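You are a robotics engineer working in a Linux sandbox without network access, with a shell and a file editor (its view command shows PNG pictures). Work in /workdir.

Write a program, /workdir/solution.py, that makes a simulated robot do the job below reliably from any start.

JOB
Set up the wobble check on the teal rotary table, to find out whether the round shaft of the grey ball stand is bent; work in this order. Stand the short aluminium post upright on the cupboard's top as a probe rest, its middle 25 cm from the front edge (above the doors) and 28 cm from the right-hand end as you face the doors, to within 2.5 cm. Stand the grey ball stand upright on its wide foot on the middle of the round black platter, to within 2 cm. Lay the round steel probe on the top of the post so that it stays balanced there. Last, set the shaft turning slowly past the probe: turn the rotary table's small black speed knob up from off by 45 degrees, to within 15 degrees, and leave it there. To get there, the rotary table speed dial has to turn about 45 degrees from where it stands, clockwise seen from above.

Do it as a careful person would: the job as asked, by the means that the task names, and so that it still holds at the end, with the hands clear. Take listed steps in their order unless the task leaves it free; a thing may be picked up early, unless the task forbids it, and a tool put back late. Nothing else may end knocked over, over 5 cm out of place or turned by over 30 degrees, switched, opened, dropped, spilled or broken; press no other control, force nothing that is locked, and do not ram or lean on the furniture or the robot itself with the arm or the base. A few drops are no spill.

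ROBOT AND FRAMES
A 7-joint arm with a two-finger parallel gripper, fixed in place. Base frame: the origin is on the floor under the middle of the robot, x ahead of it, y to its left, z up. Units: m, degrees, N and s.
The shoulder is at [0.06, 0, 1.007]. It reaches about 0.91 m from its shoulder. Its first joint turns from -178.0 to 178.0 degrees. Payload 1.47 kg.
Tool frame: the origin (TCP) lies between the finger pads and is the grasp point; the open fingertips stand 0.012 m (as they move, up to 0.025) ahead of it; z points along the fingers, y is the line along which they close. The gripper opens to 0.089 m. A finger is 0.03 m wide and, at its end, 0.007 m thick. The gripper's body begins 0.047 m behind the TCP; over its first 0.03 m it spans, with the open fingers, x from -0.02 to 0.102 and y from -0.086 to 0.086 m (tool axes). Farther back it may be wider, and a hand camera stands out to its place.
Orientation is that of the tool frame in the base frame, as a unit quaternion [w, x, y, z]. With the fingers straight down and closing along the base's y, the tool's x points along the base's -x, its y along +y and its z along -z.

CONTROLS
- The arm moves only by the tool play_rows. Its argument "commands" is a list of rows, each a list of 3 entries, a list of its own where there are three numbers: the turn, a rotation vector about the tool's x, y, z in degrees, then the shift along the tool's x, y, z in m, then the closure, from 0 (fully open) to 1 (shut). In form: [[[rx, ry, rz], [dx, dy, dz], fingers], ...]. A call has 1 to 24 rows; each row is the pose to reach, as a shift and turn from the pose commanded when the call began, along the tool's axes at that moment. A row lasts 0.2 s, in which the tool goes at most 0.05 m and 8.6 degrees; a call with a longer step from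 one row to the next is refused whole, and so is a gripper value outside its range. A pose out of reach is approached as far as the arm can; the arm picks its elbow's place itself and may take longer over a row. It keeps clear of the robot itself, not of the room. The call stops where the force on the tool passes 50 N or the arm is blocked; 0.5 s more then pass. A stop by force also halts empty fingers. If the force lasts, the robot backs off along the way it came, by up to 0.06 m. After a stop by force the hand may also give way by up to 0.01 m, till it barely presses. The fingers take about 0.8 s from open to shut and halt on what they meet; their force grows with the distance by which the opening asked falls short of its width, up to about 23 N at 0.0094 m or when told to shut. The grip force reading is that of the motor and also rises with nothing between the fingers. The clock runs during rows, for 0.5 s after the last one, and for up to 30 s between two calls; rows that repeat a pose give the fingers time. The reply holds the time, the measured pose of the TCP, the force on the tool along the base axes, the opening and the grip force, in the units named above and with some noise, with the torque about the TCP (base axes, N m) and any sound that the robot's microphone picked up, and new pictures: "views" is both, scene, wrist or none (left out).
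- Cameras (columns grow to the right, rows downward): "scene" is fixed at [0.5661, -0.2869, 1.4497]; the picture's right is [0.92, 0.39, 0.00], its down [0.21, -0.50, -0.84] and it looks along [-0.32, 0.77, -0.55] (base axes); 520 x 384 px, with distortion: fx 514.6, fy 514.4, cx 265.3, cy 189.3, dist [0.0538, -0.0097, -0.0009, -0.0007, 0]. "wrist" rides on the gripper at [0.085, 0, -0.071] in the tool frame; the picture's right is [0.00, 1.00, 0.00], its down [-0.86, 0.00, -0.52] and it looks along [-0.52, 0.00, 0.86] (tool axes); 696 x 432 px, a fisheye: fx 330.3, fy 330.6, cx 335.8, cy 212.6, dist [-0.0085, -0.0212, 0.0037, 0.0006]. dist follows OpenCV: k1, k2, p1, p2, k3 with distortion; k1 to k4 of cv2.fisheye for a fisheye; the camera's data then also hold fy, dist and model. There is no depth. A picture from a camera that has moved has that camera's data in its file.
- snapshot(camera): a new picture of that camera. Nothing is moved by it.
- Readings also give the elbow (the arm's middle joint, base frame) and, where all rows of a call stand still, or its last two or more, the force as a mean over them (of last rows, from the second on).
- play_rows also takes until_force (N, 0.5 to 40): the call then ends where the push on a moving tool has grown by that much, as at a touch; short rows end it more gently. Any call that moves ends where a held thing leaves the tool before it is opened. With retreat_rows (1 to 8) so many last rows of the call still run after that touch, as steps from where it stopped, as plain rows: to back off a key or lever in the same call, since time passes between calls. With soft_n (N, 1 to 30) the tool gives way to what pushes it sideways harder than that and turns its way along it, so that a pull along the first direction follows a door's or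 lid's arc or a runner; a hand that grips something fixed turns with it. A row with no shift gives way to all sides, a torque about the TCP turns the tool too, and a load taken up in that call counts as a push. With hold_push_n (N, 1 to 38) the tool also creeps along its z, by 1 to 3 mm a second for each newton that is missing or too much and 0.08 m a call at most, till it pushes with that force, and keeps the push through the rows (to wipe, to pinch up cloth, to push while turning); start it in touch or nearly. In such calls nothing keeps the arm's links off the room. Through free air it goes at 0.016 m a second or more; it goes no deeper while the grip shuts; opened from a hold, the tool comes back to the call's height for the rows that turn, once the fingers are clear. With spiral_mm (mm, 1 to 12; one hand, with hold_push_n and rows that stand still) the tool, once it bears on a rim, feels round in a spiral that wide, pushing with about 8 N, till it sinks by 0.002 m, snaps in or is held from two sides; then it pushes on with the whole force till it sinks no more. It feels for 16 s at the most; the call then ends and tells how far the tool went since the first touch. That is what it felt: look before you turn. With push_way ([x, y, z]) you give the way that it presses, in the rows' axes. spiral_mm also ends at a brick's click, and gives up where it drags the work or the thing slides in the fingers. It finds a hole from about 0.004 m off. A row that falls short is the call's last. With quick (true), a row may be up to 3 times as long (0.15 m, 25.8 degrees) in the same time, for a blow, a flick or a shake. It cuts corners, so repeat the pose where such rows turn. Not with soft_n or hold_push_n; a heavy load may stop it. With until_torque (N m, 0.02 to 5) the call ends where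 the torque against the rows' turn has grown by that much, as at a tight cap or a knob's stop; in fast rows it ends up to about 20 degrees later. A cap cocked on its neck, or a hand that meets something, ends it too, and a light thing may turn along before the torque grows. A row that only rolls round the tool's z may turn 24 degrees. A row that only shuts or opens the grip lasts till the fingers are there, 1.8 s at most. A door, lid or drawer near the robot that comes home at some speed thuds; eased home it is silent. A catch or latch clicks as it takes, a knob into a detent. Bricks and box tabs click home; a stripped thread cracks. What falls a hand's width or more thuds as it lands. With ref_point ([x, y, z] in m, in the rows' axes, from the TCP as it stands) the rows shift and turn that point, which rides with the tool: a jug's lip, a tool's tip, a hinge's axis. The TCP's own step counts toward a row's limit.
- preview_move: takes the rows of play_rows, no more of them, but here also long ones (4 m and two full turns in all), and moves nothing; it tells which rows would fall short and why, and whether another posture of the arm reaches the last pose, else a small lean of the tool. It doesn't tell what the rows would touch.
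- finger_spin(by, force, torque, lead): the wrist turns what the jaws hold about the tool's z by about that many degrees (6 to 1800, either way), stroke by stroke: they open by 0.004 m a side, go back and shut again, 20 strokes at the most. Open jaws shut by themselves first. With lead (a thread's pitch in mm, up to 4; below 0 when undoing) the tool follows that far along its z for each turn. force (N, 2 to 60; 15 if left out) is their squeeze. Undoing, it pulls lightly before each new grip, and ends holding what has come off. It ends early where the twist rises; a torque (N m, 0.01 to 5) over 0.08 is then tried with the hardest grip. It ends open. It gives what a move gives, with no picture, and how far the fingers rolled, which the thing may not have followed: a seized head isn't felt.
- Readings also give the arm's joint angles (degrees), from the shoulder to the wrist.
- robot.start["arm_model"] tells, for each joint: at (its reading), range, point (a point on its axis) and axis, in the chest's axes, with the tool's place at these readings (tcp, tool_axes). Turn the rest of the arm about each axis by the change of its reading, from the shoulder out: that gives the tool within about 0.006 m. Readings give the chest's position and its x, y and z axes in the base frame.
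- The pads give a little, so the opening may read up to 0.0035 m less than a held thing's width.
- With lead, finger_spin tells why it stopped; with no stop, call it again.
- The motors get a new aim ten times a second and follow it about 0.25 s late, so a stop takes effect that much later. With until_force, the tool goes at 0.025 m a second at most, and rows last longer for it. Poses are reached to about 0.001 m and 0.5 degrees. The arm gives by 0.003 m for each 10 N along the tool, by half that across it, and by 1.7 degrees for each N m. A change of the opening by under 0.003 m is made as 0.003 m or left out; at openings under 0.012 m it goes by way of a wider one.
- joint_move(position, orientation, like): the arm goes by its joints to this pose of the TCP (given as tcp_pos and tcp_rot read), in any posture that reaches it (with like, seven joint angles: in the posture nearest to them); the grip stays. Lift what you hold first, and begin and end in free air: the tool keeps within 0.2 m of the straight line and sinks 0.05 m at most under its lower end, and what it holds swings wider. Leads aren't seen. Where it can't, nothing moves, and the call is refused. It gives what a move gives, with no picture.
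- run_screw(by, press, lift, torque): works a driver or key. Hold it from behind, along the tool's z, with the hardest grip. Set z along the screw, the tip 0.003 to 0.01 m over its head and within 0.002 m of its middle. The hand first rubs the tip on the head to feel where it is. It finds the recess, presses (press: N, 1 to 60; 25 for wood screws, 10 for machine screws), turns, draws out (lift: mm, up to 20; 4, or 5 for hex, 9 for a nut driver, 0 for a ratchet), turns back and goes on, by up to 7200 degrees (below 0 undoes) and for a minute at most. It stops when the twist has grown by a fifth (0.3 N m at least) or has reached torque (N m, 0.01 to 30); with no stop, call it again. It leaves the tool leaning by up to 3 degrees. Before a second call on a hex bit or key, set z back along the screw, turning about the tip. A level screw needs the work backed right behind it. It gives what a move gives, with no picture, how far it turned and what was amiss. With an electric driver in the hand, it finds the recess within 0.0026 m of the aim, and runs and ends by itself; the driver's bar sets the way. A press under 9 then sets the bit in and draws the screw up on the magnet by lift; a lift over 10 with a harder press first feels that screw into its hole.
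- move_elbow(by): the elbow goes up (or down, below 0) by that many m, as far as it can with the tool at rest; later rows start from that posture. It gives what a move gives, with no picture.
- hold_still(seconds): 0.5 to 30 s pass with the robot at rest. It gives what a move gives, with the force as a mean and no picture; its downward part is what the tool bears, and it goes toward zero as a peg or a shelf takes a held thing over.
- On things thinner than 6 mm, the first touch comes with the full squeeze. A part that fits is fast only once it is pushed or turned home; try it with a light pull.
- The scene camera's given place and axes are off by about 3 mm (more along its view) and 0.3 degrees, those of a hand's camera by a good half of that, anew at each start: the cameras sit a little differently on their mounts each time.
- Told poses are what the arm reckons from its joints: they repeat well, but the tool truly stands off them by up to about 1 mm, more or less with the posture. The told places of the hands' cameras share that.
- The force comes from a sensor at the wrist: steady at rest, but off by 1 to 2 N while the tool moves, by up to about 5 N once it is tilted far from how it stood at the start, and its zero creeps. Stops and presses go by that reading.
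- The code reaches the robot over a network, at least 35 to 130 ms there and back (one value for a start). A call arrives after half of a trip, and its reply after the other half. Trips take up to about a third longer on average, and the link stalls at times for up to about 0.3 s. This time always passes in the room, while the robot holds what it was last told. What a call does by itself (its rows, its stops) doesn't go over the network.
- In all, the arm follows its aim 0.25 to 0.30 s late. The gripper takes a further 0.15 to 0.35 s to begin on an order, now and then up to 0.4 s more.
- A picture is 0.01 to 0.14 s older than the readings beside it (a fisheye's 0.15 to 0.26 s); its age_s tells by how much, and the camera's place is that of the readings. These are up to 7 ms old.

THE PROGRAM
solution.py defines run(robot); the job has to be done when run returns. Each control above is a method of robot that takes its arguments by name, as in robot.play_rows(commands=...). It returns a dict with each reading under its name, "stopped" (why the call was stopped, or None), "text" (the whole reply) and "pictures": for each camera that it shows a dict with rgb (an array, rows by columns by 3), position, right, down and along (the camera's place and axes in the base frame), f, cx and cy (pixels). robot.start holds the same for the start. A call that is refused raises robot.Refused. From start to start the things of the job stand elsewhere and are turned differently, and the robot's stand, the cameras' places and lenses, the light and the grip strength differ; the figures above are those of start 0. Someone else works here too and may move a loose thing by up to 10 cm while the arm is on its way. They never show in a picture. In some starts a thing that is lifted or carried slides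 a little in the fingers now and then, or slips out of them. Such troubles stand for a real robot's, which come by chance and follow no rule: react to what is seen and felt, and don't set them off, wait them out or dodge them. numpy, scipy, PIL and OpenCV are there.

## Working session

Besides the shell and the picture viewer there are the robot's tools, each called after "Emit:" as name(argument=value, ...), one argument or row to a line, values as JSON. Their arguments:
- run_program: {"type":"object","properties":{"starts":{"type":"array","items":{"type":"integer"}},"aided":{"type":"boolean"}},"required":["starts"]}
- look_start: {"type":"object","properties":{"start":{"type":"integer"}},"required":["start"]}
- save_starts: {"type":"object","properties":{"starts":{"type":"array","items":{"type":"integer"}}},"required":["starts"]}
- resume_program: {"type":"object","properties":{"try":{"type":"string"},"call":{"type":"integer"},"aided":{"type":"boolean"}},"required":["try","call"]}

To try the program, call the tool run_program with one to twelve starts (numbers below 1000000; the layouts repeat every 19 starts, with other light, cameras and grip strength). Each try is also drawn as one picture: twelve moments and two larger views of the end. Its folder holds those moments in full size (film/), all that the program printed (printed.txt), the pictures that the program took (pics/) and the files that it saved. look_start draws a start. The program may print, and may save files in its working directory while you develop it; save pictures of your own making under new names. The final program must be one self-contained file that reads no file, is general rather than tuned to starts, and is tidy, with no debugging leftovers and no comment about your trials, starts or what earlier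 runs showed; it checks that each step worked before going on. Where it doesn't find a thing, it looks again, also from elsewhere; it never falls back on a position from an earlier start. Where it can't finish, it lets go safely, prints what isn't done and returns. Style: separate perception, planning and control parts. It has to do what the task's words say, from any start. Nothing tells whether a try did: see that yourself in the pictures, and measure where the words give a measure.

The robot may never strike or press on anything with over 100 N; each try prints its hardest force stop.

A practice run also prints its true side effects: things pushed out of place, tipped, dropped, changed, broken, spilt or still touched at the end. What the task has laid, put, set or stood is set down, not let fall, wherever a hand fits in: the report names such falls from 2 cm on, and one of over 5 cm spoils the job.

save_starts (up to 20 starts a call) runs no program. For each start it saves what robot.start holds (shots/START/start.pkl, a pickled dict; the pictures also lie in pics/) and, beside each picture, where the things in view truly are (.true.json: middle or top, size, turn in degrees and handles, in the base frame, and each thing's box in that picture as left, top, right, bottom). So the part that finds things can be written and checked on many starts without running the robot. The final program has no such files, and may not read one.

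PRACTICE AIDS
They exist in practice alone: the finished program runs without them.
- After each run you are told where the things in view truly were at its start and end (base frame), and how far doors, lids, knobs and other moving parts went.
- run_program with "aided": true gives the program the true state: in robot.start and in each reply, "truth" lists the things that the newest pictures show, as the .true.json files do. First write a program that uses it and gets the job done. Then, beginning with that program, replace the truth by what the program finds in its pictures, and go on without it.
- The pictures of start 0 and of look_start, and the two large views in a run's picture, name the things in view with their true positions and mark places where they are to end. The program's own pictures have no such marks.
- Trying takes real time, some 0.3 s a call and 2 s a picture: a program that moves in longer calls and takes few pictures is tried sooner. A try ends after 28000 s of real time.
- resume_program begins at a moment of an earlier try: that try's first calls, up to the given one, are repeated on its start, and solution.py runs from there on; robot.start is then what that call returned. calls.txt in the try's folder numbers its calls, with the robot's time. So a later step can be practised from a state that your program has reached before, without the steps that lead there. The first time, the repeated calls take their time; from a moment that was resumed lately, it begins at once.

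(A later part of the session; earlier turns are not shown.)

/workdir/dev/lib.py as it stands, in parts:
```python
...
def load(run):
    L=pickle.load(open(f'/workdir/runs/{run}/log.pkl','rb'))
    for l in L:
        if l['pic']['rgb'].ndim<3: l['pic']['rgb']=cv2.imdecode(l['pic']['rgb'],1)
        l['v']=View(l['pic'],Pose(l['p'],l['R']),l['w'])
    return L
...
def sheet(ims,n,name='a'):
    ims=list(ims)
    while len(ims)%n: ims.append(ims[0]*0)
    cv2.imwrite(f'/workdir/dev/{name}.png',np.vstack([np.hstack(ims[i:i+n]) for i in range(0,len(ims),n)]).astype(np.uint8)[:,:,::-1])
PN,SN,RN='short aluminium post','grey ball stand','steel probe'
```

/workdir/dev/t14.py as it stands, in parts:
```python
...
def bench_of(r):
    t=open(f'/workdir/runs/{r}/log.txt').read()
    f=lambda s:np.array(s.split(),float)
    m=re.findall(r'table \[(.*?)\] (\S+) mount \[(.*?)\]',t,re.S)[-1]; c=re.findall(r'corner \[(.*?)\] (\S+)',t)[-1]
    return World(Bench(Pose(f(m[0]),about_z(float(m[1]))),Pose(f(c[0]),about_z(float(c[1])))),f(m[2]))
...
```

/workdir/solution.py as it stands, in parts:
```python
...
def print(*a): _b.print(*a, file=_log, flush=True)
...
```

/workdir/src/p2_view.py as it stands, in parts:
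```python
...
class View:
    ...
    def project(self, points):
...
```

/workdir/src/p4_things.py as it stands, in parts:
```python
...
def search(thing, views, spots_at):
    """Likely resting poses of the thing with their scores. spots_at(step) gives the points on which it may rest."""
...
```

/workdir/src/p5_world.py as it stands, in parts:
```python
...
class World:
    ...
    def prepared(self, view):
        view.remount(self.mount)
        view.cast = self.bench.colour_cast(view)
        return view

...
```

Emit:
run_program(
  starts=[7,8,9,10,11,12,13,14,15,17,18],
  aided=true,
)

```text
start 7: the program ran to its end; ended at 171 s after 94 calls; force stops 0; side effects: none; picture: runs/008_start7/film.png
truly, at the start (base frame, m): short aluminium post middle [0.579, 0.227, 0.924], turned 111.0 degrees; side cupboard top top [0.506, 0.72, 0.82], turned -90.0 degrees; grey ball stand middle [0.494, 0.42, 0.851], turned -73.0 degrees; platter top top [0.525, 0.22, 0.884], turned 180.0 degrees; steel probe middle [0.4, 0.401, 0.828], turned -76.0 degrees; short post top top [0.579, 0.227, 0.964], turned 99.0 degrees; rotary table speed dial middle [0.4, 0.22, 0.887], turned to 0.0 degrees (shut 0.0, open 180.0); rotary table platter middle [0.525, 0.22, 0.88], turned to -0.0 degrees (shut 0.0, open 360.0); rotary table middle [0.48, 0.22, 0.847], turned 180.0 degrees; battery charger middle [0.42, 0.54, 0.833], turned -180.0 degrees
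truly, at the end (base frame, m): short aluminium post middle [0.525, 0.35, 0.86], turned 90.0 degrees; side cupboard top top [0.506, 0.72, 0.82], turned -90.0 degrees; grey ball stand middle [0.524, 0.219, 0.915], turned -88.0 degrees; platter top top [0.525, 0.22, 0.884], turned -180.0 degrees; steel probe middle [0.526, 0.346, 0.908], turned -90.0 degrees; short post top top [0.525, 0.35, 0.9], turned 78.0 degrees; rotary table speed dial middle [0.4, 0.22, 0.887], turned to 45.1 degrees (shut 0.0, open 180.0); rotary table platter middle [0.525, 0.22, 0.88], turned to 0.0 degrees (shut 0.0, open 360.0); rotary table middle [0.48, 0.22, 0.847], turned -180.0 degrees; rotary table plug middle [0.738, 0.36, 0.95], turned -90.0 degrees; rotary table cord middle [0.681, 0.304, 0.845]; charger plug middle [0.738, 0.5, 0.95], turned -90.0 degrees; right charger spring contact middle [0.396, 0.512, 0.844], slid to -0.0 (shut 0.0, open 0.003); battery charger middle [0.42, 0.54, 0.833], turned -180.0 degrees; charger cord middle [0.623, 0.53, 0.84]; left charger spring contact middle [0.396, 0.568, 0.844], slid to -0.0 (shut 0.0, open 0.003)
truly, parts that move: rotary table speed dial turns from 0 (shut) to 180 (open) degrees: 0 at the start, 0 to 45.2 on the way, 45.1 at the end; rotary table platter turns from 0 (shut) to 360 (open) degrees: -0 at the start, -0.1 to 0.1 on the way, 0 at the end; right charger spring contact slides from 0 (shut) to 3 (open) mm: -0 at the start, -0 to -0 on the way, -0 at the end; left charger spring contact slides from 0 (shut) to 3 (open) mm: -0 at the start, -0 to -0 on the way, -0 at the end
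The wobble check is set up. real 171

start 8: the program ran to its end; ended at 189 s after 105 calls; force stops 0; side effects: none; picture: runs/008_start8/film.png
truly, at the start (base frame, m): short aluminium post middle [0.497, 0.219, 0.924], turned -72.0 degrees; side cupboard top top [0.506, 0.72, 0.82], turned -90.0 degrees; grey ball stand middle [0.457, 0.398, 0.851], turned -79.0 degrees; platter top top [0.525, 0.22, 0.884], turned 180.0 degrees; steel probe middle [0.392, 0.39, 0.828], turned 101.0 degrees; short post top top [0.497, 0.219, 0.964], turned -84.0 degrees; rotary table speed dial middle [0.4, 0.22, 0.887], turned to 0.0 degrees (shut 0.0, open 180.0); battery charger middle [0.42, 0.54, 0.833], turned 180.0 degrees; rotary table platter middle [0.525, 0.22, 0.88], turned to 0.0 degrees (shut 0.0, open 360.0); rotary table middle [0.48, 0.22, 0.847], turned 180.0 degrees; white rechargeable battery middle [0.37, 0.672, 0.831], turned 180.0 degrees
truly, at the end (base frame, m): short aluminium post middle [0.526, 0.351, 0.86], turned -90.0 degrees; side cupboard top top [0.506, 0.72, 0.82], turned -90.0 degrees; grey ball stand middle [0.526, 0.221, 0.915], turned -95.0 degrees; platter top top [0.525, 0.22, 0.884], turned 180.0 degrees; steel probe middle [0.528, 0.354, 0.908], turned 90.0 degrees; short post top top [0.526, 0.351, 0.9], turned -102.0 degrees; rotary table speed dial middle [0.4, 0.22, 0.887], turned to 44.8 degrees (shut 0.0, open 180.0); rotary table platter middle [0.525, 0.22, 0.88], turned to -0.1 degrees (shut 0.0, open 360.0); rotary table middle [0.48, 0.22, 0.847], turned 180.0 degrees; rotary table plug middle [0.738, 0.36, 0.95], turned -90.0 degrees; rotary table cord middle [0.681, 0.304, 0.845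]; charger plug middle [0.738, 0.5, 0.95], turned -90.0 degrees; right charger spring contact middle [0.396, 0.512, 0.844], slid to -0.0 (shut 0.0, open 0.003); battery charger middle [0.42, 0.54, 0.833], turned 180.0 degrees; charger cord middle [0.624, 0.53, 0.84]; left charger spring contact middle [0.397, 0.568, 0.844], slid to -0.0 (shut 0.0, open 0.003)
truly, parts that move: rotary table speed dial turns from 0 (shut) to 180 (open) degrees: 0 at the start, 0 to 44.8 on the way, 44.8 at the end; rotary table platter turns from 0 (shut) to 360 (open) degrees: 0 at the start, -0.2 to 0 on the way, -0.1 at the end; right charger spring contact slides from 0 (shut) to 3 (open) mm: -0 at the start, -0 to -0 on the way, -0 at the end; left charger spring contact slides from 0 (shut) to 3 (open) mm: -0 at the start, -0 to -0 on the way, -0 at the end
Trouble: the ball stand is not where it was seen. The wobble check is set up. real 158

start 9: the program ran to its end; ended at 177 s after 94 calls; force stops 0; side effects: none; picture: runs/008_start9/film.png
truly, at the start (base frame, m): short aluminium post middle [0.522, 0.154, 0.924], turned -53.0 degrees; grey ball stand middle [0.446, 0.327, 0.851], turned 107.0 degrees; platter top top [0.525, 0.17, 0.884], turned 180.0 degrees; steel probe middle [0.371, 0.333, 0.828], turned 110.0 degrees; short post top top [0.522, 0.154, 0.964], turned -65.0 degrees; rotary table speed dial middle [0.4, 0.17, 0.887], turned to 0.0 degrees (shut 0.0, open 180.0)
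truly, at the end (base frame, m): short aluminium post middle [0.527, 0.302, 0.86], turned 0.0 degrees; side cupboard top top [0.506, 0.67, 0.82], turned -90.0 degrees; grey ball stand middle [0.526, 0.17, 0.915], turned 92.0 degrees; platter top top [0.525, 0.17, 0.884], turned -180.0 degrees; steel probe middle [0.528, 0.305, 0.908], turned 90.0 degrees; short post top top [0.527, 0.302, 0.9], turned -12.0 degrees; rotary table speed dial middle [0.4, 0.17, 0.887], turned to 43.4 degrees (shut 0.0, open 180.0); rotary table platter middle [0.525, 0.17, 0.88], turned to 0.5 degrees (shut 0.0, open 360.0); rotary table middle [0.48, 0.17, 0.847], turned 180.0 degrees; rotary table plug middle [0.738, 0.31, 0.95], turned -90.0 degrees; rotary table cord middle [0.681, 0.254, 0.845]; charger plug middle [0.738, 0.45, 0.95], turned -90.0 degrees; right charger spring contact middle [0.396, 0.462, 0.844], slid to -0.0 (shut 0.0, open 0.003); battery charger middle [0.42, 0.49, 0.833], turned 180.0 degrees; charger cord middle [0.624, 0.48, 0.84]; left charger spring contact middle [0.396, 0.518, 0.844], slid to -0.0 (shut 0.0, open 0.003)
truly, parts that move: rotary table speed dial turns from 0 (shut) to 180 (open) degrees: 0 at the start, 0 to 43.4 on the way, 43.4 at the end; rotary table platter turns from 0 (shut) to 360 (open) degrees: 0 at the start, -0.3 to 0.5 on the way, 0.5 at the end; right charger spring contact slides from 0 (shut) to 3 (open) mm: -0 at the start, -0 to -0 on the way, -0 at the end; left charger spring contact slides from 0 (shut) to 3 (open) mm: -0 at the start, -0 to -0 on the way, -0 at the end; right side cupboard door turns from 0 (shut) to 108 (open) degrees: 0 at the start, 0 to 0 on the way, 0 at the end
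The wobble check is set up. real 142

start 10: the program ran to its end; ended at 163 s after 93 calls; force stops 0; side effects: none; picture: runs/008_start10/film.png
truly, at the start (base frame, m): short aluminium post middle [0.519, 0.277, 0.924], turned 84.0 degrees; side cupboard top top [0.506, 0.72, 0.82], turned -90.0 degrees; grey ball stand middle [0.462, 0.382, 0.851], turned -148.0 degrees; platter top top [0.525, 0.22, 0.884], turned 180.0 degrees; steel probe middle [0.384, 0.402, 0.828], turned -86.0 degrees; short post top top [0.519, 0.277, 0.964], turned 72.0 degrees; rotary table speed dial middle [0.4, 0.22, 0.887], turned to 0.0 degrees (shut 0.0, open 180.0); right charger spring contact middle [0.396, 0.512, 0.844], slid to -0.0 (shut 0.0, open 0.003)
truly, at the end (base frame, m): short aluminium post middle [0.526, 0.35, 0.86], turned 105.0 degrees; side cupboard top top [0.506, 0.72, 0.82], turned -90.0 degrees; grey ball stand middle [0.525, 0.22, 0.915], turned -162.0 degrees; platter top top [0.525, 0.22, 0.884], turned -179.0 degrees; steel probe middle [0.527, 0.348, 0.908], turned -90.0 degrees; short post top top [0.526, 0.35, 0.9], turned 93.0 degrees; rotary table speed dial middle [0.4, 0.22, 0.887], turned to 45.3 degrees (shut 0.0, open 180.0); rotary table platter middle [0.525, 0.22, 0.88], turned to 0.8 degrees (shut 0.0, open 360.0); rotary table middle [0.48, 0.22, 0.847], turned 180.0 degrees; rotary table plug middle [0.738, 0.36, 0.95], turned -90.0 degrees; rotary table cord middle [0.681, 0.304, 0.845]; charger plug middle [0.738, 0.5, 0.95], turned -90.0 degrees; right charger spring contact middle [0.396, 0.512, 0.844], slid to -0.0 (shut 0.0, open 0.003); battery charger middle [0.42, 0.54, 0.833], turned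 180.0 degrees; charger cord middle [0.624, 0.53, 0.84]; left charger spring contact middle [0.397, 0.568, 0.844], slid to -0.0 (shut 0.0, open 0.003)
truly, parts that move: rotary table speed dial turns from 0 (shut) to 180 (open) degrees: 0 at the start, 0 to 45.3 on the way, 45.3 at the end; right charger spring contact slides from 0 (shut) to 3 (open) mm: -0 at the start, -0 to -0 on the way, -0 at the end; rotary table platter turns from 0 (shut) to 360 (open) degrees: -0 at the start, -0 to 1 on the way, 0.8 at the end; left charger spring contact slides from 0 (shut) to 3 (open) mm: -0 at the start, -0 to -0 on the way, -0 at the end; right side cupboard door turns from 0 (shut) to 108 (open) degrees: 0 at the start, 0 to 0 on the way, 0 at the end
The wobble check is set up. real 163

start 11: the program ran to its end; ended at 169 s after 93 calls; force stops 0; side effects: none; picture: runs/008_start11/film.png
truly, at the start (base frame, m): short aluminium post middle [0.5, 0.263, 0.924], turned 147.0 degrees; side cupboard top top [0.506, 0.72, 0.82], turned -90.0 degrees; grey ball stand middle [0.439, 0.352, 0.851], turned 84.0 degrees; platter top top [0.525, 0.22, 0.884], turned 180.0 degrees; steel probe middle [0.315, 0.389, 0.828], turned 145.0 degrees; short post top top [0.5, 0.263, 0.964], turned 135.0 degrees; rotary table speed dial middle [0.4, 0.22, 0.887], turned to 0.0 degrees (shut 0.0, open 180.0); rotary table platter middle [0.525, 0.22, 0.88], turned to -0.0 degrees (shut 0.0, open 360.0); rotary table middle [0.48, 0.22, 0.847], turned 180.0 degrees
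truly, at the end (base frame, m): short aluminium post middle [0.525, 0.35, 0.86], turned 180.0 degrees; side cupboard top top [0.506, 0.72, 0.82], turned -90.0 degrees; grey ball stand middle [0.526, 0.218, 0.915], turned 69.0 degrees; platter top top [0.525, 0.22, 0.884], turned 178.0 degrees; steel probe middle [0.524, 0.351, 0.908], turned 90.0 degrees; short post top top [0.525, 0.35, 0.9], turned 168.0 degrees; rotary table speed dial middle [0.4, 0.22, 0.887], turned to 45.1 degrees (shut 0.0, open 180.0); rotary table platter middle [0.525, 0.22, 0.88], turned to -1.7 degrees (shut 0.0, open 360.0); rotary table middle [0.48, 0.22, 0.847], turned 180.0 degrees; rotary table plug middle [0.738, 0.36, 0.95], turned -90.0 degrees; rotary table cord middle [0.681, 0.304, 0.845]; charger plug middle [0.738, 0.5, 0.95], turned -90.0 degrees; right charger spring contact middle [0.396, 0.512, 0.844], slid to -0.0 (shut 0.0, open 0.003); battery charger middle [0.42, 0.54, 0.833], turned 180.0 degrees; charger cord middle [0.624, 0.53, 0.84]; left charger spring contact middle [0.397, 0.568, 0.844], slid to -0.0 (shut 0.0, open 0.003)
truly, parts that move: rotary table speed dial turns from 0 (shut) to 180 (open) degrees: 0 at the start, 0 to 45.3 on the way, 45.1 at the end; rotary table platter turns from 0 (shut) to 360 (open) degrees: -0 at the start, -1.7 to -0 on the way, -1.7 at the end; left charger spring contact slides from 0 (shut) to 3 (open) mm: -0 at the start, -0 to -0 on the way, -0 at the end; right charger spring contact slides from 0 (shut) to 3 (open) mm: -0 at the start, -0 to -0 on the way, -0 at the end
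The wobble check is set up. real 162

start 12: the program ran to its end; ended at 209 s after 113 calls; force stops 0; side effects: none; picture: runs/008_start12/film.png
truly, at the start (base frame, m): short aluminium post middle [0.522, 0.246, 0.924], turned 132.0 degrees; side cupboard top top [0.506, 0.72, 0.82], turned -90.0 degrees; grey ball stand middle [0.482, 0.429, 0.851], turned -77.0 degrees; platter top top [0.525, 0.22, 0.884], turned 180.0 degrees; steel probe middle [0.368, 0.394, 0.828], turned 13.0 degrees; short post top top [0.522, 0.246, 0.964], turned 120.0 degrees; rotary table speed dial middle [0.4, 0.22, 0.887], turned to 0.0 degrees (shut 0.0, open 180.0); battery charger middle [0.42, 0.54, 0.833], turned 180.0 degrees
truly, at the end (base frame, m): short aluminium post middle [0.525, 0.353, 0.86], turned 180.0 degrees; side cupboard top top [0.506, 0.72, 0.82], turned -90.0 degrees; grey ball stand middle [0.525, 0.219, 0.915], turned -92.0 degrees; platter top top [0.525, 0.22, 0.884], turned -179.0 degrees; steel probe middle [0.524, 0.354, 0.908], turned 90.0 degrees; short post top top [0.525, 0.353, 0.9], turned 168.0 degrees; rotary table speed dial middle [0.4, 0.22, 0.887], turned to 44.8 degrees (shut 0.0, open 180.0); rotary table platter middle [0.525, 0.22, 0.88], turned to 0.6 degrees (shut 0.0, open 360.0); rotary table middle [0.48, 0.22, 0.847], turned 180.0 degrees; rotary table plug middle [0.738, 0.36, 0.95], turned -90.0 degrees; rotary table cord middle [0.681, 0.304, 0.845]; right charger spring contact middle [0.396, 0.512, 0.844], slid to -0.0 (shut 0.0, open 0.003); charger plug middle [0.738, 0.5, 0.95], turned -90.0 degrees; battery charger middle [0.42, 0.54, 0.833], turned 180.0 degrees; charger cord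 middle [0.624, 0.53, 0.84]; left charger spring contact middle [0.397, 0.568, 0.844], slid to -0.0 (shut 0.0, open 0.003)
truly, parts that move: rotary table speed dial turns from 0 (shut) to 180 (open) degrees: 0 at the start, 0 to 44.8 on the way, 44.8 at the end; rotary table platter turns from 0 (shut) to 360 (open) degrees: -0 at the start, -0.2 to 0.6 on the way, 0.6 at the end; left charger spring contact slides from 0 (shut) to 3 (open) mm: -0 at the start, -0 to -0 on the way, -0 at the end; right charger spring contact slides from 0 (shut) to 3 (open) mm: -0 at the start, -0 to -0 on the way, -0 at the end
Trouble: the probe slipped out of the fingers. The wobble check is set up. real 189

start 13: the program ran to its end; ended at 395 s after 209 calls; force stops 0; side effects: none; picture: runs/008_start13/film.png
truly, at the start (base frame, m): short aluminium post middle [0.489, 0.221, 0.924], turned -20.0 degrees; side cupboard top top [0.506, 0.72, 0.82], turned -90.0 degrees; grey ball stand middle [0.432, 0.392, 0.851], turned -56.0 degrees; platter top top [0.525, 0.22, 0.884], turned 180.0 degrees; steel probe middle [0.35, 0.4, 0.828], turned -90.0 degrees; short post top top [0.489, 0.221, 0.964], turned -32.0 degrees; rotary table speed dial middle [0.4, 0.22, 0.887], turned to 0.0 degrees (shut 0.0, open 180.0); battery charger middle [0.42, 0.54, 0.833], turned 180.0 degrees; rotary table platter middle [0.525, 0.22, 0.88], turned to -0.0 degrees (shut 0.0, open 360.0); rotary table middle [0.48, 0.22, 0.847], turned 180.0 degrees; white rechargeable battery middle [0.37, 0.672, 0.831], turned 180.0 degrees; charger cord middle [0.624, 0.53, 0.84]; white rechargeable battery middle [0.37, 0.712, 0.831], turned 180.0 degrees; rotary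 table plug middle [0.738, 0.36, 0.95], turned -90.0 degrees; charger plug middle [0.738, 0.5, 0.95], turned -90.0 degrees
truly, at the end (base frame, m): short aluminium post middle [0.526, 0.354, 0.86], turned 0.0 degrees; side cupboard top top [0.506, 0.72, 0.82], turned -90.0 degrees; grey ball stand middle [0.526, 0.221, 0.915], turned -71.0 degrees; platter top top [0.525, 0.22, 0.884], turned -179.0 degrees; steel probe middle [0.526, 0.354, 0.908], turned -91.0 degrees; short post top top [0.526, 0.354, 0.9], turned -12.0 degrees; rotary table speed dial middle [0.4, 0.22, 0.887], turned to 45.0 degrees (shut 0.0, open 180.0); rotary table platter middle [0.525, 0.22, 0.88], turned to 0.8 degrees (shut 0.0, open 360.0); rotary table middle [0.48, 0.22, 0.847], turned 180.0 degrees; rotary table plug middle [0.738, 0.36, 0.95], turned -90.0 degrees; rotary table cord middle [0.681, 0.304, 0.845]; charger plug middle [0.738, 0.5, 0.95], turned -90.0 degrees; right charger spring contact middle [0.396, 0.512, 0.844], slid to -0.0 (shut 0.0, open 0.003); battery charger middle [0.42, 0.54, 0.833], turned 180.0 degrees; charger cord middle [0.624, 0.53, 0.84]; left charger spring contact middle [0.397, 0.568, 0.844], slid to -0.0 (shut 0.0, open 0.003)
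truly, parts that move: rotary table speed dial turns from 0 (shut) to 180 (open) degrees: 0 at the start, 0 to 45.1 on the way, 45 at the end; rotary table platter turns from 0 (shut) to 360 (open) degrees: -0 at the start, -0 to 0.8 on the way, 0.8 at the end; left charger spring contact slides from 0 (shut) to 3 (open) mm: -0 at the start, -0 to -0 on the way, -0 at the end; right charger spring contact slides from 0 (shut) to 3 (open) mm: -0 at the start, -0 to -0 on the way, -0 at the end
Trouble: the probe slipped out of the fingers. Trouble: the probe is not where it was seen. Trouble: the probe is not to be seen. Trouble: the probe slipped out of the fingers. Trouble: the probe is not where it was seen. Trouble: the probe is not where it was seen. Trouble: the probe is not where it was seen. Trouble: the probe is not to be seen. The wobble check is set up. real 314

start 14: the program ran to its end; ended at 176 s after 94 calls; force stops 0; side effects: none; picture: runs/008_start14/film.png
truly, at the start (base frame, m): short aluminium post middle [0.525, 0.22, 0.924], turned 180.0 degrees; side cupboard top top [0.506, 0.72, 0.82], turned -90.0 degrees; grey ball stand middle [0.482, 0.426, 0.851], turned 162.0 degrees; platter top top [0.525, 0.22, 0.884], turned 180.0 degrees; steel probe middle [0.395, 0.409, 0.828], turned 42.0 degrees; short post top top [0.525, 0.22, 0.964], turned 168.0 degrees; rotary table speed dial middle [0.4, 0.22, 0.887], turned to 0.0 degrees (shut 0.0, open 180.0)
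truly, at the end (base frame, m): short aluminium post middle [0.527, 0.349, 0.86], turned -180.0 degrees; side cupboard top top [0.506, 0.72, 0.82], turned -90.0 degrees; grey ball stand middle [0.527, 0.217, 0.915], turned 132.0 degrees; platter top top [0.525, 0.22, 0.884], turned -179.0 degrees; steel probe middle [0.527, 0.346, 0.908], turned 90.0 degrees; short post top top [0.527, 0.349, 0.9], turned 168.0 degrees; rotary table speed dial middle [0.4, 0.22, 0.887], turned to 44.2 degrees (shut 0.0, open 180.0); rotary table platter middle [0.525, 0.22, 0.88], turned to 0.7 degrees (shut 0.0, open 360.0); rotary table middle [0.48, 0.22, 0.847], turned 180.0 degrees; rotary table plug middle [0.738, 0.36, 0.95], turned -90.0 degrees; rotary table cord middle [0.681, 0.304, 0.845]; charger plug middle [0.738, 0.5, 0.95], turned -90.0 degrees; right charger spring contact middle [0.396, 0.512, 0.844], slid to -0.0 (shut 0.0, open 0.003); battery charger middle [0.42, 0.54, 0.833], turned 180.0 degrees; charger cord middle [0.624, 0.53, 0.84]; left charger spring contact middle [0.397, 0.568, 0.844], slid to -0.0 (shut 0.0, open 0.003)
truly, parts that move: rotary table speed dial turns from 0 (shut) to 180 (open) degrees: 0 at the start, 0 to 44.3 on the way, 44.2 at the end; rotary table platter turns from 0 (shut) to 360 (open) degrees: -0 at the start, -0 to 0.9 on the way, 0.7 at the end; left charger spring contact slides from 0 (shut) to 3 (open) mm: -0 at the start, -0 to -0 on the way, -0 at the end; right charger spring contact slides from 0 (shut) to 3 (open) mm: -0 at the start, -0 to -0 on the way, -0 at the end
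The wobble check is set up. real 165

start 15: the program ran to its end; ended at 177 s after 94 calls; force stops 0; side effects: none; picture: runs/008_start15/film.png
truly, at the start (base frame, m): short aluminium post middle [0.525, 0.253, 0.924], turned 156.0 degrees; side cupboard top top [0.506, 0.72, 0.82], turned -90.0 degrees; grey ball stand middle [0.454, 0.356, 0.851], turned -157.0 degrees; platter top top [0.525, 0.22, 0.884], turned 180.0 degrees; steel probe middle [0.35, 0.4, 0.828], turned -90.0 degrees; short post top top [0.525, 0.253, 0.964], turned 144.0 degrees; rotary table speed dial middle [0.4, 0.22, 0.887], turned to 0.0 degrees (shut 0.0, open 180.0); rotary table platter middle [0.525, 0.22, 0.88], turned to -0.0 degrees (shut 0.0, open 360.0); rotary table middle [0.48, 0.22, 0.847], turned 180.0 degrees
truly, at the end (base frame, m): short aluminium post middle [0.527, 0.352, 0.86], turned -180.0 degrees; side cupboard top top [0.506, 0.72, 0.82], turned -90.0 degrees; grey ball stand middle [0.526, 0.219, 0.915], turned -172.0 degrees; platter top top [0.525, 0.22, 0.884], turned -180.0 degrees; steel probe middle [0.527, 0.355, 0.908], turned -90.0 degrees; short post top top [0.527, 0.352, 0.9], turned 168.0 degrees; rotary table speed dial middle [0.4, 0.22, 0.887], turned to 44.7 degrees (shut 0.0, open 180.0); rotary table platter middle [0.525, 0.22, 0.88], turned to 0.3 degrees (shut 0.0, open 360.0); rotary table middle [0.48, 0.22, 0.847], turned -180.0 degrees; rotary table plug middle [0.738, 0.36, 0.95], turned -90.0 degrees; rotary table cord middle [0.681, 0.304, 0.845]; charger plug middle [0.738, 0.5, 0.95], turned -90.0 degrees; battery charger middle [0.42, 0.54, 0.833], turned 180.0 degrees; charger cord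 middle [0.624, 0.53, 0.84]; left charger spring contact middle [0.397, 0.568, 0.844], slid to -0.0 (shut 0.0, open 0.003)
truly, parts that move: rotary table speed dial turns from 0 (shut) to 180 (open) degrees: 0 at the start, 0 to 44.8 on the way, 44.7 at the end; rotary table platter turns from 0 (shut) to 360 (open) degrees: -0 at the start, -0 to 0.4 on the way, 0.3 at the end; right charger spring contact slides from 0 (shut) to 3 (open) mm: -0 at the start, -0 to -0 on the way, -0 at the end; left charger spring contact slides from 0 (shut) to 3 (open) mm: -0 at the start, -0 to -0 on the way, -0 at the end
The wobble check is set up. real 158

start 17: the program ran to its end; ended at 176 s after 94 calls; force stops 0; side effects: none; picture: runs/008_start17/film.png
truly, at the start (base frame, m): short aluminium post middle [0.525, 0.22, 0.924], turned 180.0 degrees; side cupboard top top [0.506, 0.72, 0.82], turned -90.0 degrees; grey ball stand middle [0.489, 0.417, 0.851], turned -146.0 degrees; platter top top [0.525, 0.22, 0.884], turned 180.0 degrees; steel probe middle [0.391, 0.408, 0.828], turned 152.0 degrees; short post top top [0.525, 0.22, 0.964], turned 168.0 degrees; rotary table speed dial middle [0.4, 0.22, 0.887], turned to 0.0 degrees (shut 0.0, open 180.0); rotary table platter middle [0.525, 0.22, 0.88], turned to -0.0 degrees (shut 0.0, open 360.0); rotary table middle [0.48, 0.22, 0.847], turned 180.0 degrees
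truly, at the end (base frame, m): short aluminium post middle [0.526, 0.35, 0.86], turned 180.0 degrees; side cupboard top top [0.506, 0.72, 0.82], turned -90.0 degrees; grey ball stand middle [0.525, 0.22, 0.915], turned -161.0 degrees; platter top top [0.525, 0.22, 0.884], turned -180.0 degrees; steel probe middle [0.525, 0.35, 0.908], turned 90.0 degrees; short post top top [0.526, 0.35, 0.9], turned 168.0 degrees; rotary table speed dial middle [0.4, 0.22, 0.887], turned to 46.0 degrees (shut 0.0, open 180.0); rotary table platter middle [0.525, 0.22, 0.88], turned to 0.1 degrees (shut 0.0, open 360.0); rotary table middle [0.48, 0.22, 0.847], turned 180.0 degrees; rotary table plug middle [0.738, 0.36, 0.95], turned -90.0 degrees; rotary table cord middle [0.681, 0.304, 0.845]; charger plug middle [0.738, 0.5, 0.95], turned -90.0 degrees; right charger spring contact middle [0.396, 0.512, 0.844], slid to -0.0 (shut 0.0, open 0.003); battery charger middle [0.42, 0.54, 0.833], turned 180.0 degrees; charger cord middle [0.624, 0.53, 0.84]; left charger spring contact middle [0.397, 0.568, 0.844], slid to -0.0 (shut 0.0, open 0.003)
truly, parts that move: rotary table speed dial turns from 0 (shut) to 180 (open) degrees: 0 at the start, 0 to 46 on the way, 46 at the end; rotary table platter turns from 0 (shut) to 360 (open) degrees: -0 at the start, -0 to 0.1 on the way, 0.1 at the end; right charger spring contact slides from 0 (shut) to 3 (open) mm: -0 at the start, -0 to -0 on the way, -0 at the end; left charger spring contact slides from 0 (shut) to 3 (open) mm: -0 at the start, -0 to -0 on the way, -0 at the end
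The wobble check is set up. real 145

start 18: the program ran to its end; ended at 170 s after 94 calls; force stops 0; side effects: none; picture: runs/008_start18/film.png
truly, at the start (base frame, m): short aluminium post middle [0.531, 0.31, 0.924], turned 171.0 degrees; side cupboard top top [0.506, 0.77, 0.82], turned -90.0 degrees; grey ball stand middle [0.464, 0.418, 0.851], turned -74.0 degrees; platter top top [0.525, 0.27, 0.884], turned 180.0 degrees; steel probe middle [0.35, 0.45, 0.828], turned -90.0 degrees; short post top top [0.531, 0.31, 0.964], turned 159.0 degrees; rotary table speed dial middle [0.4, 0.27, 0.887], turned to 0.0 degrees (shut 0.0, open 180.0); rotary table platter middle [0.525, 0.27, 0.88], turned to -0.0 degrees (shut 0.0, open 360.0); rotary table middle [0.48, 0.27, 0.847], turned 180.0 degrees
truly, at the end (base frame, m): short aluminium post middle [0.526, 0.4, 0.86], turned -150.0 degrees; side cupboard top top [0.506, 0.77, 0.82], turned -90.0 degrees; grey ball stand middle [0.524, 0.273, 0.915], turned -89.0 degrees; platter top top [0.525, 0.27, 0.884], turned -180.0 degrees; steel probe middle [0.526, 0.402, 0.908], turned -90.0 degrees; short post top top [0.526, 0.4, 0.9], turned -162.0 degrees; rotary table speed dial middle [0.4, 0.27, 0.887], turned to 44.5 degrees (shut 0.0, open 180.0); rotary table platter middle [0.525, 0.27, 0.88], turned to 0.3 degrees (shut 0.0, open 360.0); rotary table middle [0.48, 0.27, 0.847], turned 180.0 degrees; rotary table plug middle [0.738, 0.41, 0.95], turned -90.0 degrees; rotary table cord middle [0.681, 0.354, 0.845]; right charger spring contact middle [0.396, 0.562, 0.844], slid to -0.0 (shut 0.0, open 0.003); charger plug middle [0.738, 0.55, 0.95], turned -90.0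 degrees; battery charger middle [0.42, 0.59, 0.833], turned 180.0 degrees; charger cord middle [0.624, 0.58, 0.84]; left charger spring contact middle [0.397, 0.618, 0.844], slid to -0.0 (shut 0.0, open 0.003)
truly, parts that move: rotary table speed dial turns from 0 (shut) to 180 (open) degrees: 0 at the start, 0 to 44.5 on the way, 44.5 at the end; rotary table platter turns from 0 (shut) to 360 (open) degrees: -0 at the start, -0 to 0.4 on the way, 0.3 at the end; right charger spring contact slides from 0 (shut) to 3 (open) mm: -0 at the start, -0 to -0 on the way, -0 at the end; left charger spring contact slides from 0 (shut) to 3 (open) mm: -0 at the start, -0 to -0 on the way, -0 at the end; right side cupboard door turns from 0 (shut) to 108 (open) degrees: 0 at the start, 0 to 0 on the way, 0 at the end
The wobble check is set up. real 150
```

```bash
cd /workdir; grep -v -E "preview|set_opening|fly<|rise_to<views|refit (post|ball)" runs/008_start13/log.txt | sed -n '38,140p' | sed -E 's/ q\[[^]]*\]//; s/ P\[[^ ]* S\[[^ ]*//' | cut -c1-200
```

```text
48 rise_to<carry<put<bring t96.7 p[0.5252,0.2194,1.0008] a[105.0,0.0,0.0] F[-0.2,0.0,-0.1] w0.0393   
52 SNAP 12 view<views_from<survey  R[0.35,0.4,0.828]/-90/0
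54 SNAP 13 view<views_from<survey  R[0.35,0.4,0.828]/-90/0
      refit probe [0.351,0.399,0.826] ax[0.02,1.0,0.0] 0.76
56 move<take<bring t110.5 p[0.3495,0.3989,0.9554] a[89.0,-0.0,-0.0] F[-0.4,0.3,-0.5] w0.0465   
57 SNAP 14 view<look<take<bring  R[0.35,0.4,0.828]/-90/0
      refit probe [0.349,0.402,0.826] ax[0.01,1.0,0.0] 0.81
58 move<take<bring t112.4 p[0.3492,0.401,0.8696] a[89.0,0.0,0.0] F[-0.4,0.1,0.0] w0.0465   
59 SNAP 15 view<look<take<bring  R[0.35,0.4,0.828]/-90/0
      refit probe [0.352,0.401,0.826] ax[0.03,1.0,0.0] 0.62
60 feel_down<_feel<take<bring t117.0 p[0.3494,0.4018,0.8439] a[89.0,0.0,0.0] F[-0.6,0.1,0.7] w0.0465 STOP stopped in row 20: the force on the tool changed by as much   
61 feel_down<_feel<take<bring t118.3 p[0.3493,0.4018,0.844] a[89.0,0.0,0.0] F[-0.6,0.1,0.6] w0.0465 STOP stopped in row 4: the force on the tool changed by as much a  
62 move<take<bring t119.1 p[0.3489,0.4021,0.8479] a[90.0,-0.0,-0.0] F[0.2,0.4,0.4] w0.0465   
64 rise_to<carry<put<bring t122.5 p[0.3488,0.4018,0.9374] a[90.0,-0.0,-0.0] F[-0.1,0.1,-0.9] w0.016   
65 move<carry<put<bring t123.9 p[0.4125,0.3849,0.9377] a[90.0,-0.0,-0.0] F[-0.4,0.3,-0.1] w0.0 STOP stopped in row 5: the held thing left the tool; the commande thud 
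Trouble: the probe slipped out of the fingers.
68 rise_to<let_go t128.6 p[0.4125,0.3847,1.0682] a[90.0,-0.0,-0.0] F[0.4,0.0,-0.2] w0.014   
71 SNAP 16 view<views_from<survey  R[0.427,0.373,0.828]/-92/94
73 SNAP 17 view<views_from<survey  R[0.427,0.373,0.828]/-92/94
      search probe 3s [0.427,0.373,0.826] ax[0.06,1.0,0.0] 0.80 | [0.426,0.372,0.826] ax[0.02,1.0,0.0] 0.78 | [0.428,0.372,0.826] ax[0.1,0.99,0.0] 0.75
75 move<take<bring t143.6 p[0.426,0.374,0.9558] a[87.0,-0.0,-0.0] F[-0.7,0.7,0.2] w0.046   
76 SNAP 18 view<look<take<bring  R[0.427,0.373,0.828]/-92/94
      refit probe [0.429,0.374,0.826] ax[0.05,1.0,0.0] 0.59
77 move<take<bring t145.5 p[0.431,0.3726,0.8694] a[87.0,-0.0,-0.0] F[0.2,0.3,0.1] w0.046   
78 SNAP 19 view<look<take<bring  R[0.427,0.373,0.828]/-92/94
      refit probe [0.436,0.372,0.826] ax[-0.06,1.0,0.0] 0.43
Trouble: the probe is not where it was seen.
79 rise_to<let_go t149.1 p[0.4307,0.3724,1.0671] a[87.0,-0.0,-0.0] F[0.0,0.6,0.2] w0.046   
82 SNAP 20 view<views_from<survey  R[0.427,0.373,0.828]/-92/94
84 SNAP 21 view<views_from<survey  R[0.427,0.373,0.828]/-92/94
      search probe 3s [0.427,0.372,0.826] ax[0.04,1.0,0.0] 0.86 | [0.428,0.373,0.826] ax[0.07,1.0,0.0] 0.85 | [0.43,0.372,0.826] ax[0.07,1.0,0.0] 0.82
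86 SNAP 22 view<views_from<survey  R[0.427,0.373,0.828]/-92/94
88 SNAP 23 view<views_from<survey  R[0.427,0.373,0.828]/-92/94
      search probe 3s [0.43,0.373,0.826] ax[0.02,1.0,0.0] 0.90 | [0.428,0.373,0.826] ax[0.02,1.0,0.0] 0.89 | [0.427,0.373,0.826] ax[0.12,0.99,0.0] 0.74
91 SNAP 24 view<views_from<survey  R[0.427,0.373,0.828]/-92/94
93 SNAP 25 view<views_from<survey  R[0.427,0.373,0.828]/-92/94
      search probe 3s [0.429,0.372,0.826] ax[0.04,1.0,0.0] 0.85 | [0.428,0.371,0.826] ax[0.07,1.0,0.0] 0.84 | [0.391,0.566,0.826] ax[-0.07,1.0,0.0] 0.45
Trouble: the probe is not to be seen.
94 rise_to<let_go t182.5 p[0.4965,0.3458,1.0676] a[20.0,45.0,-0.0] F[0.1,0.3,-0.4] w0.0887   
96 SNAP 26 view<views_from<survey  R[0.427,0.373,0.828]/-92/94
98 SNAP 27 view<views_from<survey  R[0.427,0.373,0.828]/-92/94
      search probe 3s [0.426,0.373,0.826] ax[0.05,1.0,0.0] 0.86 | [0.426,0.373,0.826] ax[0.03,1.0,0.0] 0.86 | [0.427,0.364,0.826] ax[0.08,1.0,0.0] 0.67
100 move<take<bring t195.0 p[0.4269,0.3737,0.9598] a[87.0,25.0,0.0] F[-0.2,0.1,-0.2] w0.046   
101 SNAP 28 view<look<take<bring  R[0.427,0.373,0.828]/-92/94
      refit probe [0.43,0.375,0.826] ax[0.02,1.0,0.0] 0.77
102 move<take<bring t196.9 p[0.4295,0.3746,0.8748] a[89.0,25.0,0.0] F[-0.3,0.4,0.2] w0.046   
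103 SNAP 29 view<look<take<bring  R[0.427,0.373,0.828]/-92/94
      refit probe [0.433,0.373,0.826] ax[0.01,1.0,0.0] 0.63
104 feel_down<_feel<take<bring t201.8 p[0.4298,0.3744,0.8481] a[89.0,25.0,-0.0] F[0.0,0.4,0.8] w0.046 STOP stopped in row 21: the force on the tool changed by as much   
105 feel_down<_feel<take<bring t203.1 p[0.43,0.3743,0.8481] a[88.0,25.0,-0.0] F[-0.3,-0.1,0.7] w0.0465 STOP stopped in row 4: the force on the tool changed by as much a  
106 move<take<bring t203.9 p[0.4299,0.3744,0.8514] a[88.0,25.0,-0.0] F[0.2,0.4,-0.1] w0.046   
108 rise_to<carry<put<bring t206.6 p[0.429,0.3746,0.905] a[88.0,25.0,-0.0] F[0.3,0.5,0.0] w0.0 STOP stopped in row 5: the held thing left the tool; the commande  
Trouble: the probe slipped out of the fingers.
111 rise_to<let_go t212.0 p[0.4287,0.3742,1.0671] a[89.0,25.0,-0.0] F[-0.2,0.2,-0.3] w0.014   
114 SNAP 30 view<views_from<survey  R[0.434,0.375,0.828]/-91/38
116 SNAP 31 view<views_from<survey  R[0.434,0.375,0.828]/-91/38
      search probe 3s [0.435,0.374,0.826] ax[0.02,1.0,0.0] 0.81 | [0.436,0.374,0.826] ax[0.06,1.0,0.0] 0.78 | [0.434,0.357,0.826] ax[0.1,1.0,0.0] 0.47
118 move<take<bring t228.0 p[0.4349,0.3963,0.9561] a[89.0,-5.0,-0.0] F[-0.2,0.4,-0.2] w0.046   
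119 SNAP 32 view<look<take<bring  R[0.434,0.375,0.828]/-91/38
      refit probe [0.438,0.376,0.826] ax[-0.02,1.0,0.0] 0.51
120 move<take<bring t229.9 p[0.4388,0.3975,0.8714] a[91.0,-5.0,-0.0] F[-0.1,0.3,-0.6] w0.046   
121 SNAP 33 view<look<take<bring  R[0.434,0.375,0.828]/-91/38
      refit probe [0.441,0.382,0.826] ax[0.01,1.0,0.0] 0.44
Trouble: the probe is not where it was seen.
122 rise_to<let_go t233.4 p[0.4381,0.3961,1.067] a[91.0,-5.0,-0.0] F[0.4,0.5,-0.5] w0.046   
125 SNAP 34 view<views_from<survey  R[0.434,0.375,0.828]/-91/38
127 SNAP 35 view<views_from<survey  R[0.434,0.375,0.828]/-91/38
      search probe 3s [0.435,0.374,0.826] ax[0.0,1.0,0.0] 0.81 | [0.434,0.375,0.826] ax[0.03,1.0,0.0] 0.81 | [0.436,0.357,0.826] ax[0.18,0.98,0.0] 0.45
129 move<take<bring t249.1 p[0.4362,0.3565,0.9559] a[80.0,0.0,-0.0] F[0.0,0.3,-0.5] w0.0295   
130 SNAP 36 view<look<take<bring  R[0.434,0.375,0.828]/-91/38
      refit probe [0.433,0.376,0.826] ax[0.12,0.99,0.0] 0.62
Trouble: the probe is not where it was seen.
131 rise_to<let_go t251.4 p[0.4365,0.3571,1.0678] a[80.0,0.0,0.0] F[0.1,0.5,-0.4] w0.0295   
134 SNAP 37 view<views_from<survey  R[0.434,0.375,0.828]/-91/38
136 SNAP 38 view<views_from<survey  R[0.434,0.375,0.828]/-91/38
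      search probe 3s [0.436,0.374,0.826] ax[0.01,1.0,0.0] 0.87 | [0.436,0.377,0.826] ax[0.06,1.0,0.0] 0.78 | [0.434,0.356,0.826] ax[-0.08,1.0,0.0] 0.49
138 SNAP 39 view<views_from<survey  R[0.434,0.375,0.828]/-91/38
140 SNAP 40 view<views_from<survey  R[0.434,0.375,0.828]/-91/38
      search probe 3s [0.437,0.376,0.826] ax[0.02,1.0,0.0] 0.87 | [0.437,0.376,0.826] ax[0.01,1.0,0.0] 0.86 | [0.437,0.376,0.826] ax[0.01,1.0,0.0] 0.86
143 SNAP 41 view<views_from<survey  R[0.434,0.375,0.828]/-91/38
145 SNAP 42 view<views_from<survey  R[0.434,0.375,0.828]/-91/38
      search probe 2s [0.437,0.374,0.826] ax[0.02,1.0,0.0] 0.86 | [0.436,0.374,0.826] ax[-0.02,1.0,0.0] 0.80 | [0.44,0.374,0.826] ax[0.07,1.0,0.0] 0.63
147 move<take<bring t288.3 p[0.3914,0.5664,0.9574] a[93.0,0.0,-0.0] F[-0.3,0.1,-0.1] w0.046   
148 SNAP 43 view<look<take<bring  R[0.434,0.375,0.828]/-91/38
      refit probe [0.397,0.564,0.826] ax[0.02,1.0,0.0] 0.37
Trouble: the probe is not where it was seen.
149 rise_to<let_go t290.9 p[0.3915,0.5655,1.0547] a[93.0,0.0,-0.0] F[-0.1,0.5,-0.5] w0.046   SHORT
153 SNAP 44 view<views_from<survey  R[0.434,0.375,0.828]/-91/38
155 SNAP 45 view<views_from<survey  R[0.434,0.375,0.828]/-91/38
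      search probe 3s [0.435,0.375,0.826] ax[0.05,1.0,0.0] 0.81 | [0.435,0.375,0.826] ax[0.05,1.0,0.0] 0.81 | [0.434,0.376,0.826] ax[0.02,1.0,0.0] 0.79
157 SNAP 46 view<views_from<survey  R[0.434,0.375,0.828]/-91/38
159 SNAP 47 view<views_from<survey  R[0.434,0.375,0.828]/-91/38
      search probe 3s [0.437,0.375,0.826] ax[0.02,1.0,0.0] 0.87 | [0.432,0.376,0.826] ax[0.09,1.0,0.0] 0.68 | [0.432,0.365,0.826] ax[-0.11,0.99,0.0] 0.50
162 SNAP 48 view<views_from<survey  R[0.434,0.375,0.828]/-91/38
164 SNAP 49 view<views_from<survey  R[0.434,0.375,0.828]/-91/38
      search probe 2s [0.436,0.373,0.826] ax[0.03,1.0,0.0] 0.84 | [0.436,0.373,0.826] ax[0.0,1.0,0.0] 0.82 | [0.436,0.356,0.826] ax[0.03,1.0,0.0] 0.52
Trouble: the probe is not to be seen.
165 rise_to<let_go t324.9 p[0.4962,0.3466,1.0676] a[20.0,45.0,0.0] F[-0.2,0.4,-0.3] w0.0887   
167 SNAP 50 view<views_from<survey  R[0.434,0.375,0.828]/-91/38
169 SNAP 51 view<views_from<survey  R[0.434,0.375,0.828]/-91/38
      search probe 3s [0.436,0.374,0.826] ax[0.03,1.0,0.0] 0.80 | [0.433,0.375,0.826] ax[0.0,1.0,0.0] 0.78 | [0.433,0.358,0.826] ax[-0.12,0.99,0.0] 0.45
171 move<take<bring t337.0 p[0.4362,0.3742,0.9602] a[88.0,25.0,0.0] F[-0.1,0.4,0.1] w0.03   
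172 SNAP 52 view<look<take<bring  R[0.434,0.375,0.828]/-91/38
```

```bash
cd /workdir; cat > dev/t15.py <<'E'
import sys; sys.path.insert(0,'/workdir/dev')
from lib import *
from t14 import bench_of
r='008_start13'; L=load(r); W=bench_of(r); ims=[]
for i in (14,15,18,19,28,29,32,33):
    l=L[i]; v=W.prepared(l['v']); t=l['truth'][RN]
    c=v.project(np.array(t['centre'])); x,y=int(c[0]),int(c[1])
    im=np.pad(v.rgb,((200,200),(200,200),(0,0)))[y+200-110:y+200+110,x+200-110:x+200+110]
    ims.append(cv2.resize(im,None,fx=1.5,fy=1.5))
sheet(ims,4)
E
python3 dev/t15.py
```

```text
(no output)
```

View /workdir/dev/a.png

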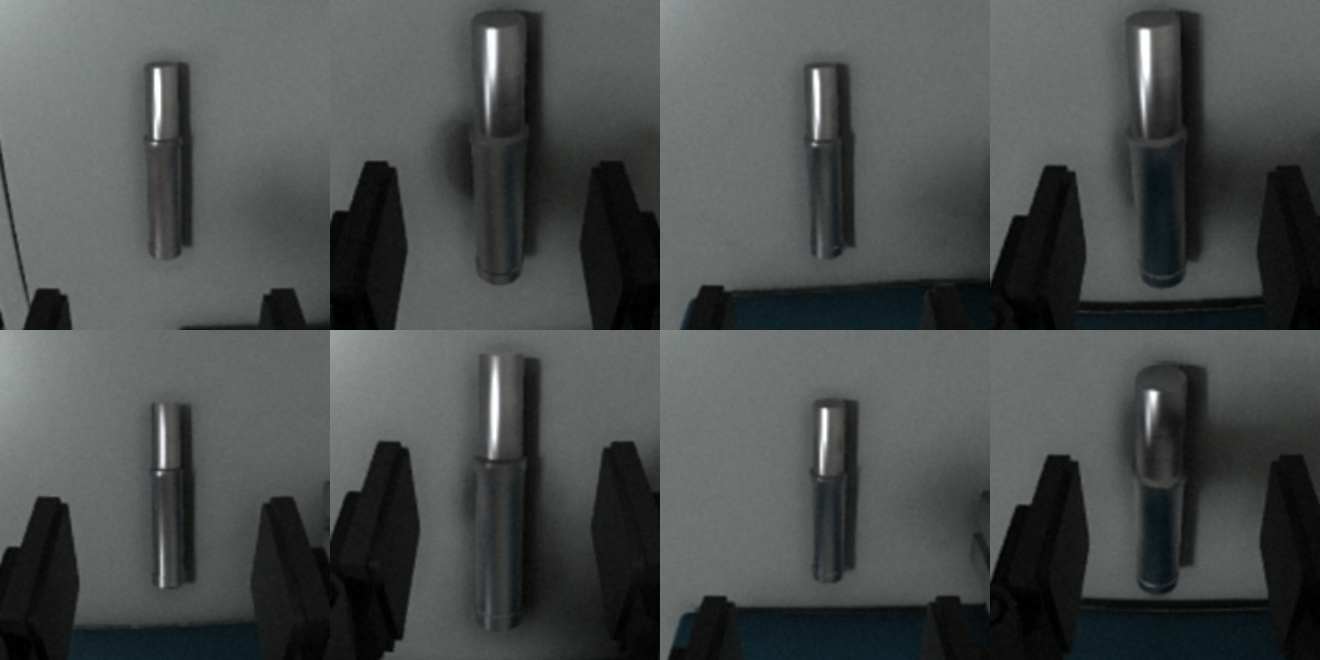

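```bash
cd /workdir; cat > dev/slides.py <<'E'
import sys,re,os,numpy as np
for r in sorted(os.listdir('runs')):
    if r<sys.argv[1] or not os.path.exists(f'runs/{r}/log.txt'): continue
    o=[]; tr=None
    for l in open(f'runs/{r}/log.txt'):
        m=re.search(r' p\[(.*?)\] a\[(.*?)\].* w([\d.]+)',l)
        if m: p=np.array(eval(m[1])); a=eval(m[2]); w=float(m[3])
        if 'SNAP' in l: tr={k:(np.array(eval(c)),float(y),t) for k,c,y,t in re.findall(r' ([PSR])\[(.*?)\]/(\S+)/(\S+)',l)}
        if 'close_on<take' in l:
            k='P' if w>0.033 else 'S' if w>0.02 else 'R'; g=tr[k][0]-p; ga=a[0]
        if 'SNAP' in l and '_feel<carry' in l:
            d=tr[k][0]-p; th=np.radians(a[0]-ga); R=np.array([[np.cos(th),-np.sin(th),0],[np.sin(th),np.cos(th),0],[0,0,1]])
            e=(d-R@g)*1000; th=np.radians(a[0]); e=np.array([[np.cos(th),np.sin(th),0],[-np.sin(th),np.cos(th),0],[0,0,1]])@e
            o.append(f"{k}{e.round().astype(int).tolist()}/{tr[k][2]}".replace(' ',''))
        if 'slipped' in l: o.append(k+'-OUT')
    print(r,' '.join(o))
E
python3 dev/slides.py 007
```

```text
007_start0 P[0,-1,-1]/0 S[0,-1,0]/0 R[-1,-2,-1]/14
007_start1 P[0,-2,-4]/1 S[0,-1,0]/1 R[1,0,0]/2
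007_start2 P[0,-2,0]/1 S[0,0,0]/0 R[-1,-1,1]/1
007_start4 P[-1,0,0]/0 S[1,2,0]/0 R[0,0,0]/0
007_start5 P[1,1,0]/0 S[0,2,0]/0 R[0,-2,0]/7
007_start6 P[0,0,0]/0 S[1,1,0]/0 R[0,1,0]/6
008_start10 P[0,1,-36]/0 S[0,1,-1]/0 R[0,-2,0]/7
008_start11 P[1,-3,0]/0 S[0,0,0]/0 R[0,1,1]/0
008_start12 P[0,0,-4]/0 S[0,0,0]/0 R-OUT R[0,-2,-1]/33
008_start13 P[-1,-1,0]/0 S[-1,1,0]/0 R-OUT R-OUT R[0,-2,-2]/32
008_start14 P[0,-1,0]/0 S[0,0,0]/0 R[0,-2,0]/13
008_start15 P[0,0,-1]/0 S[0,0,0]/0 R[0,2,0]/6
008_start17 P[-1,0,0]/1 S[0,-2,0]/0 R[0,1,0]/0
008_start18 P[-1,0,-1]/0 S[-1,0,0]/0 R[-1,-3,0]/14
008_start7 P[0,0,0]/0 S[-1,0,0]/0 R[0,-1,1]/4
008_start8 P[0,0,0]/0 S[-1,-3,0]/0 R[0,-2,0]/2
008_start9 P[0,1,0]/0 S[0,-1,0]/0 R[-1,-1,0]/9
```

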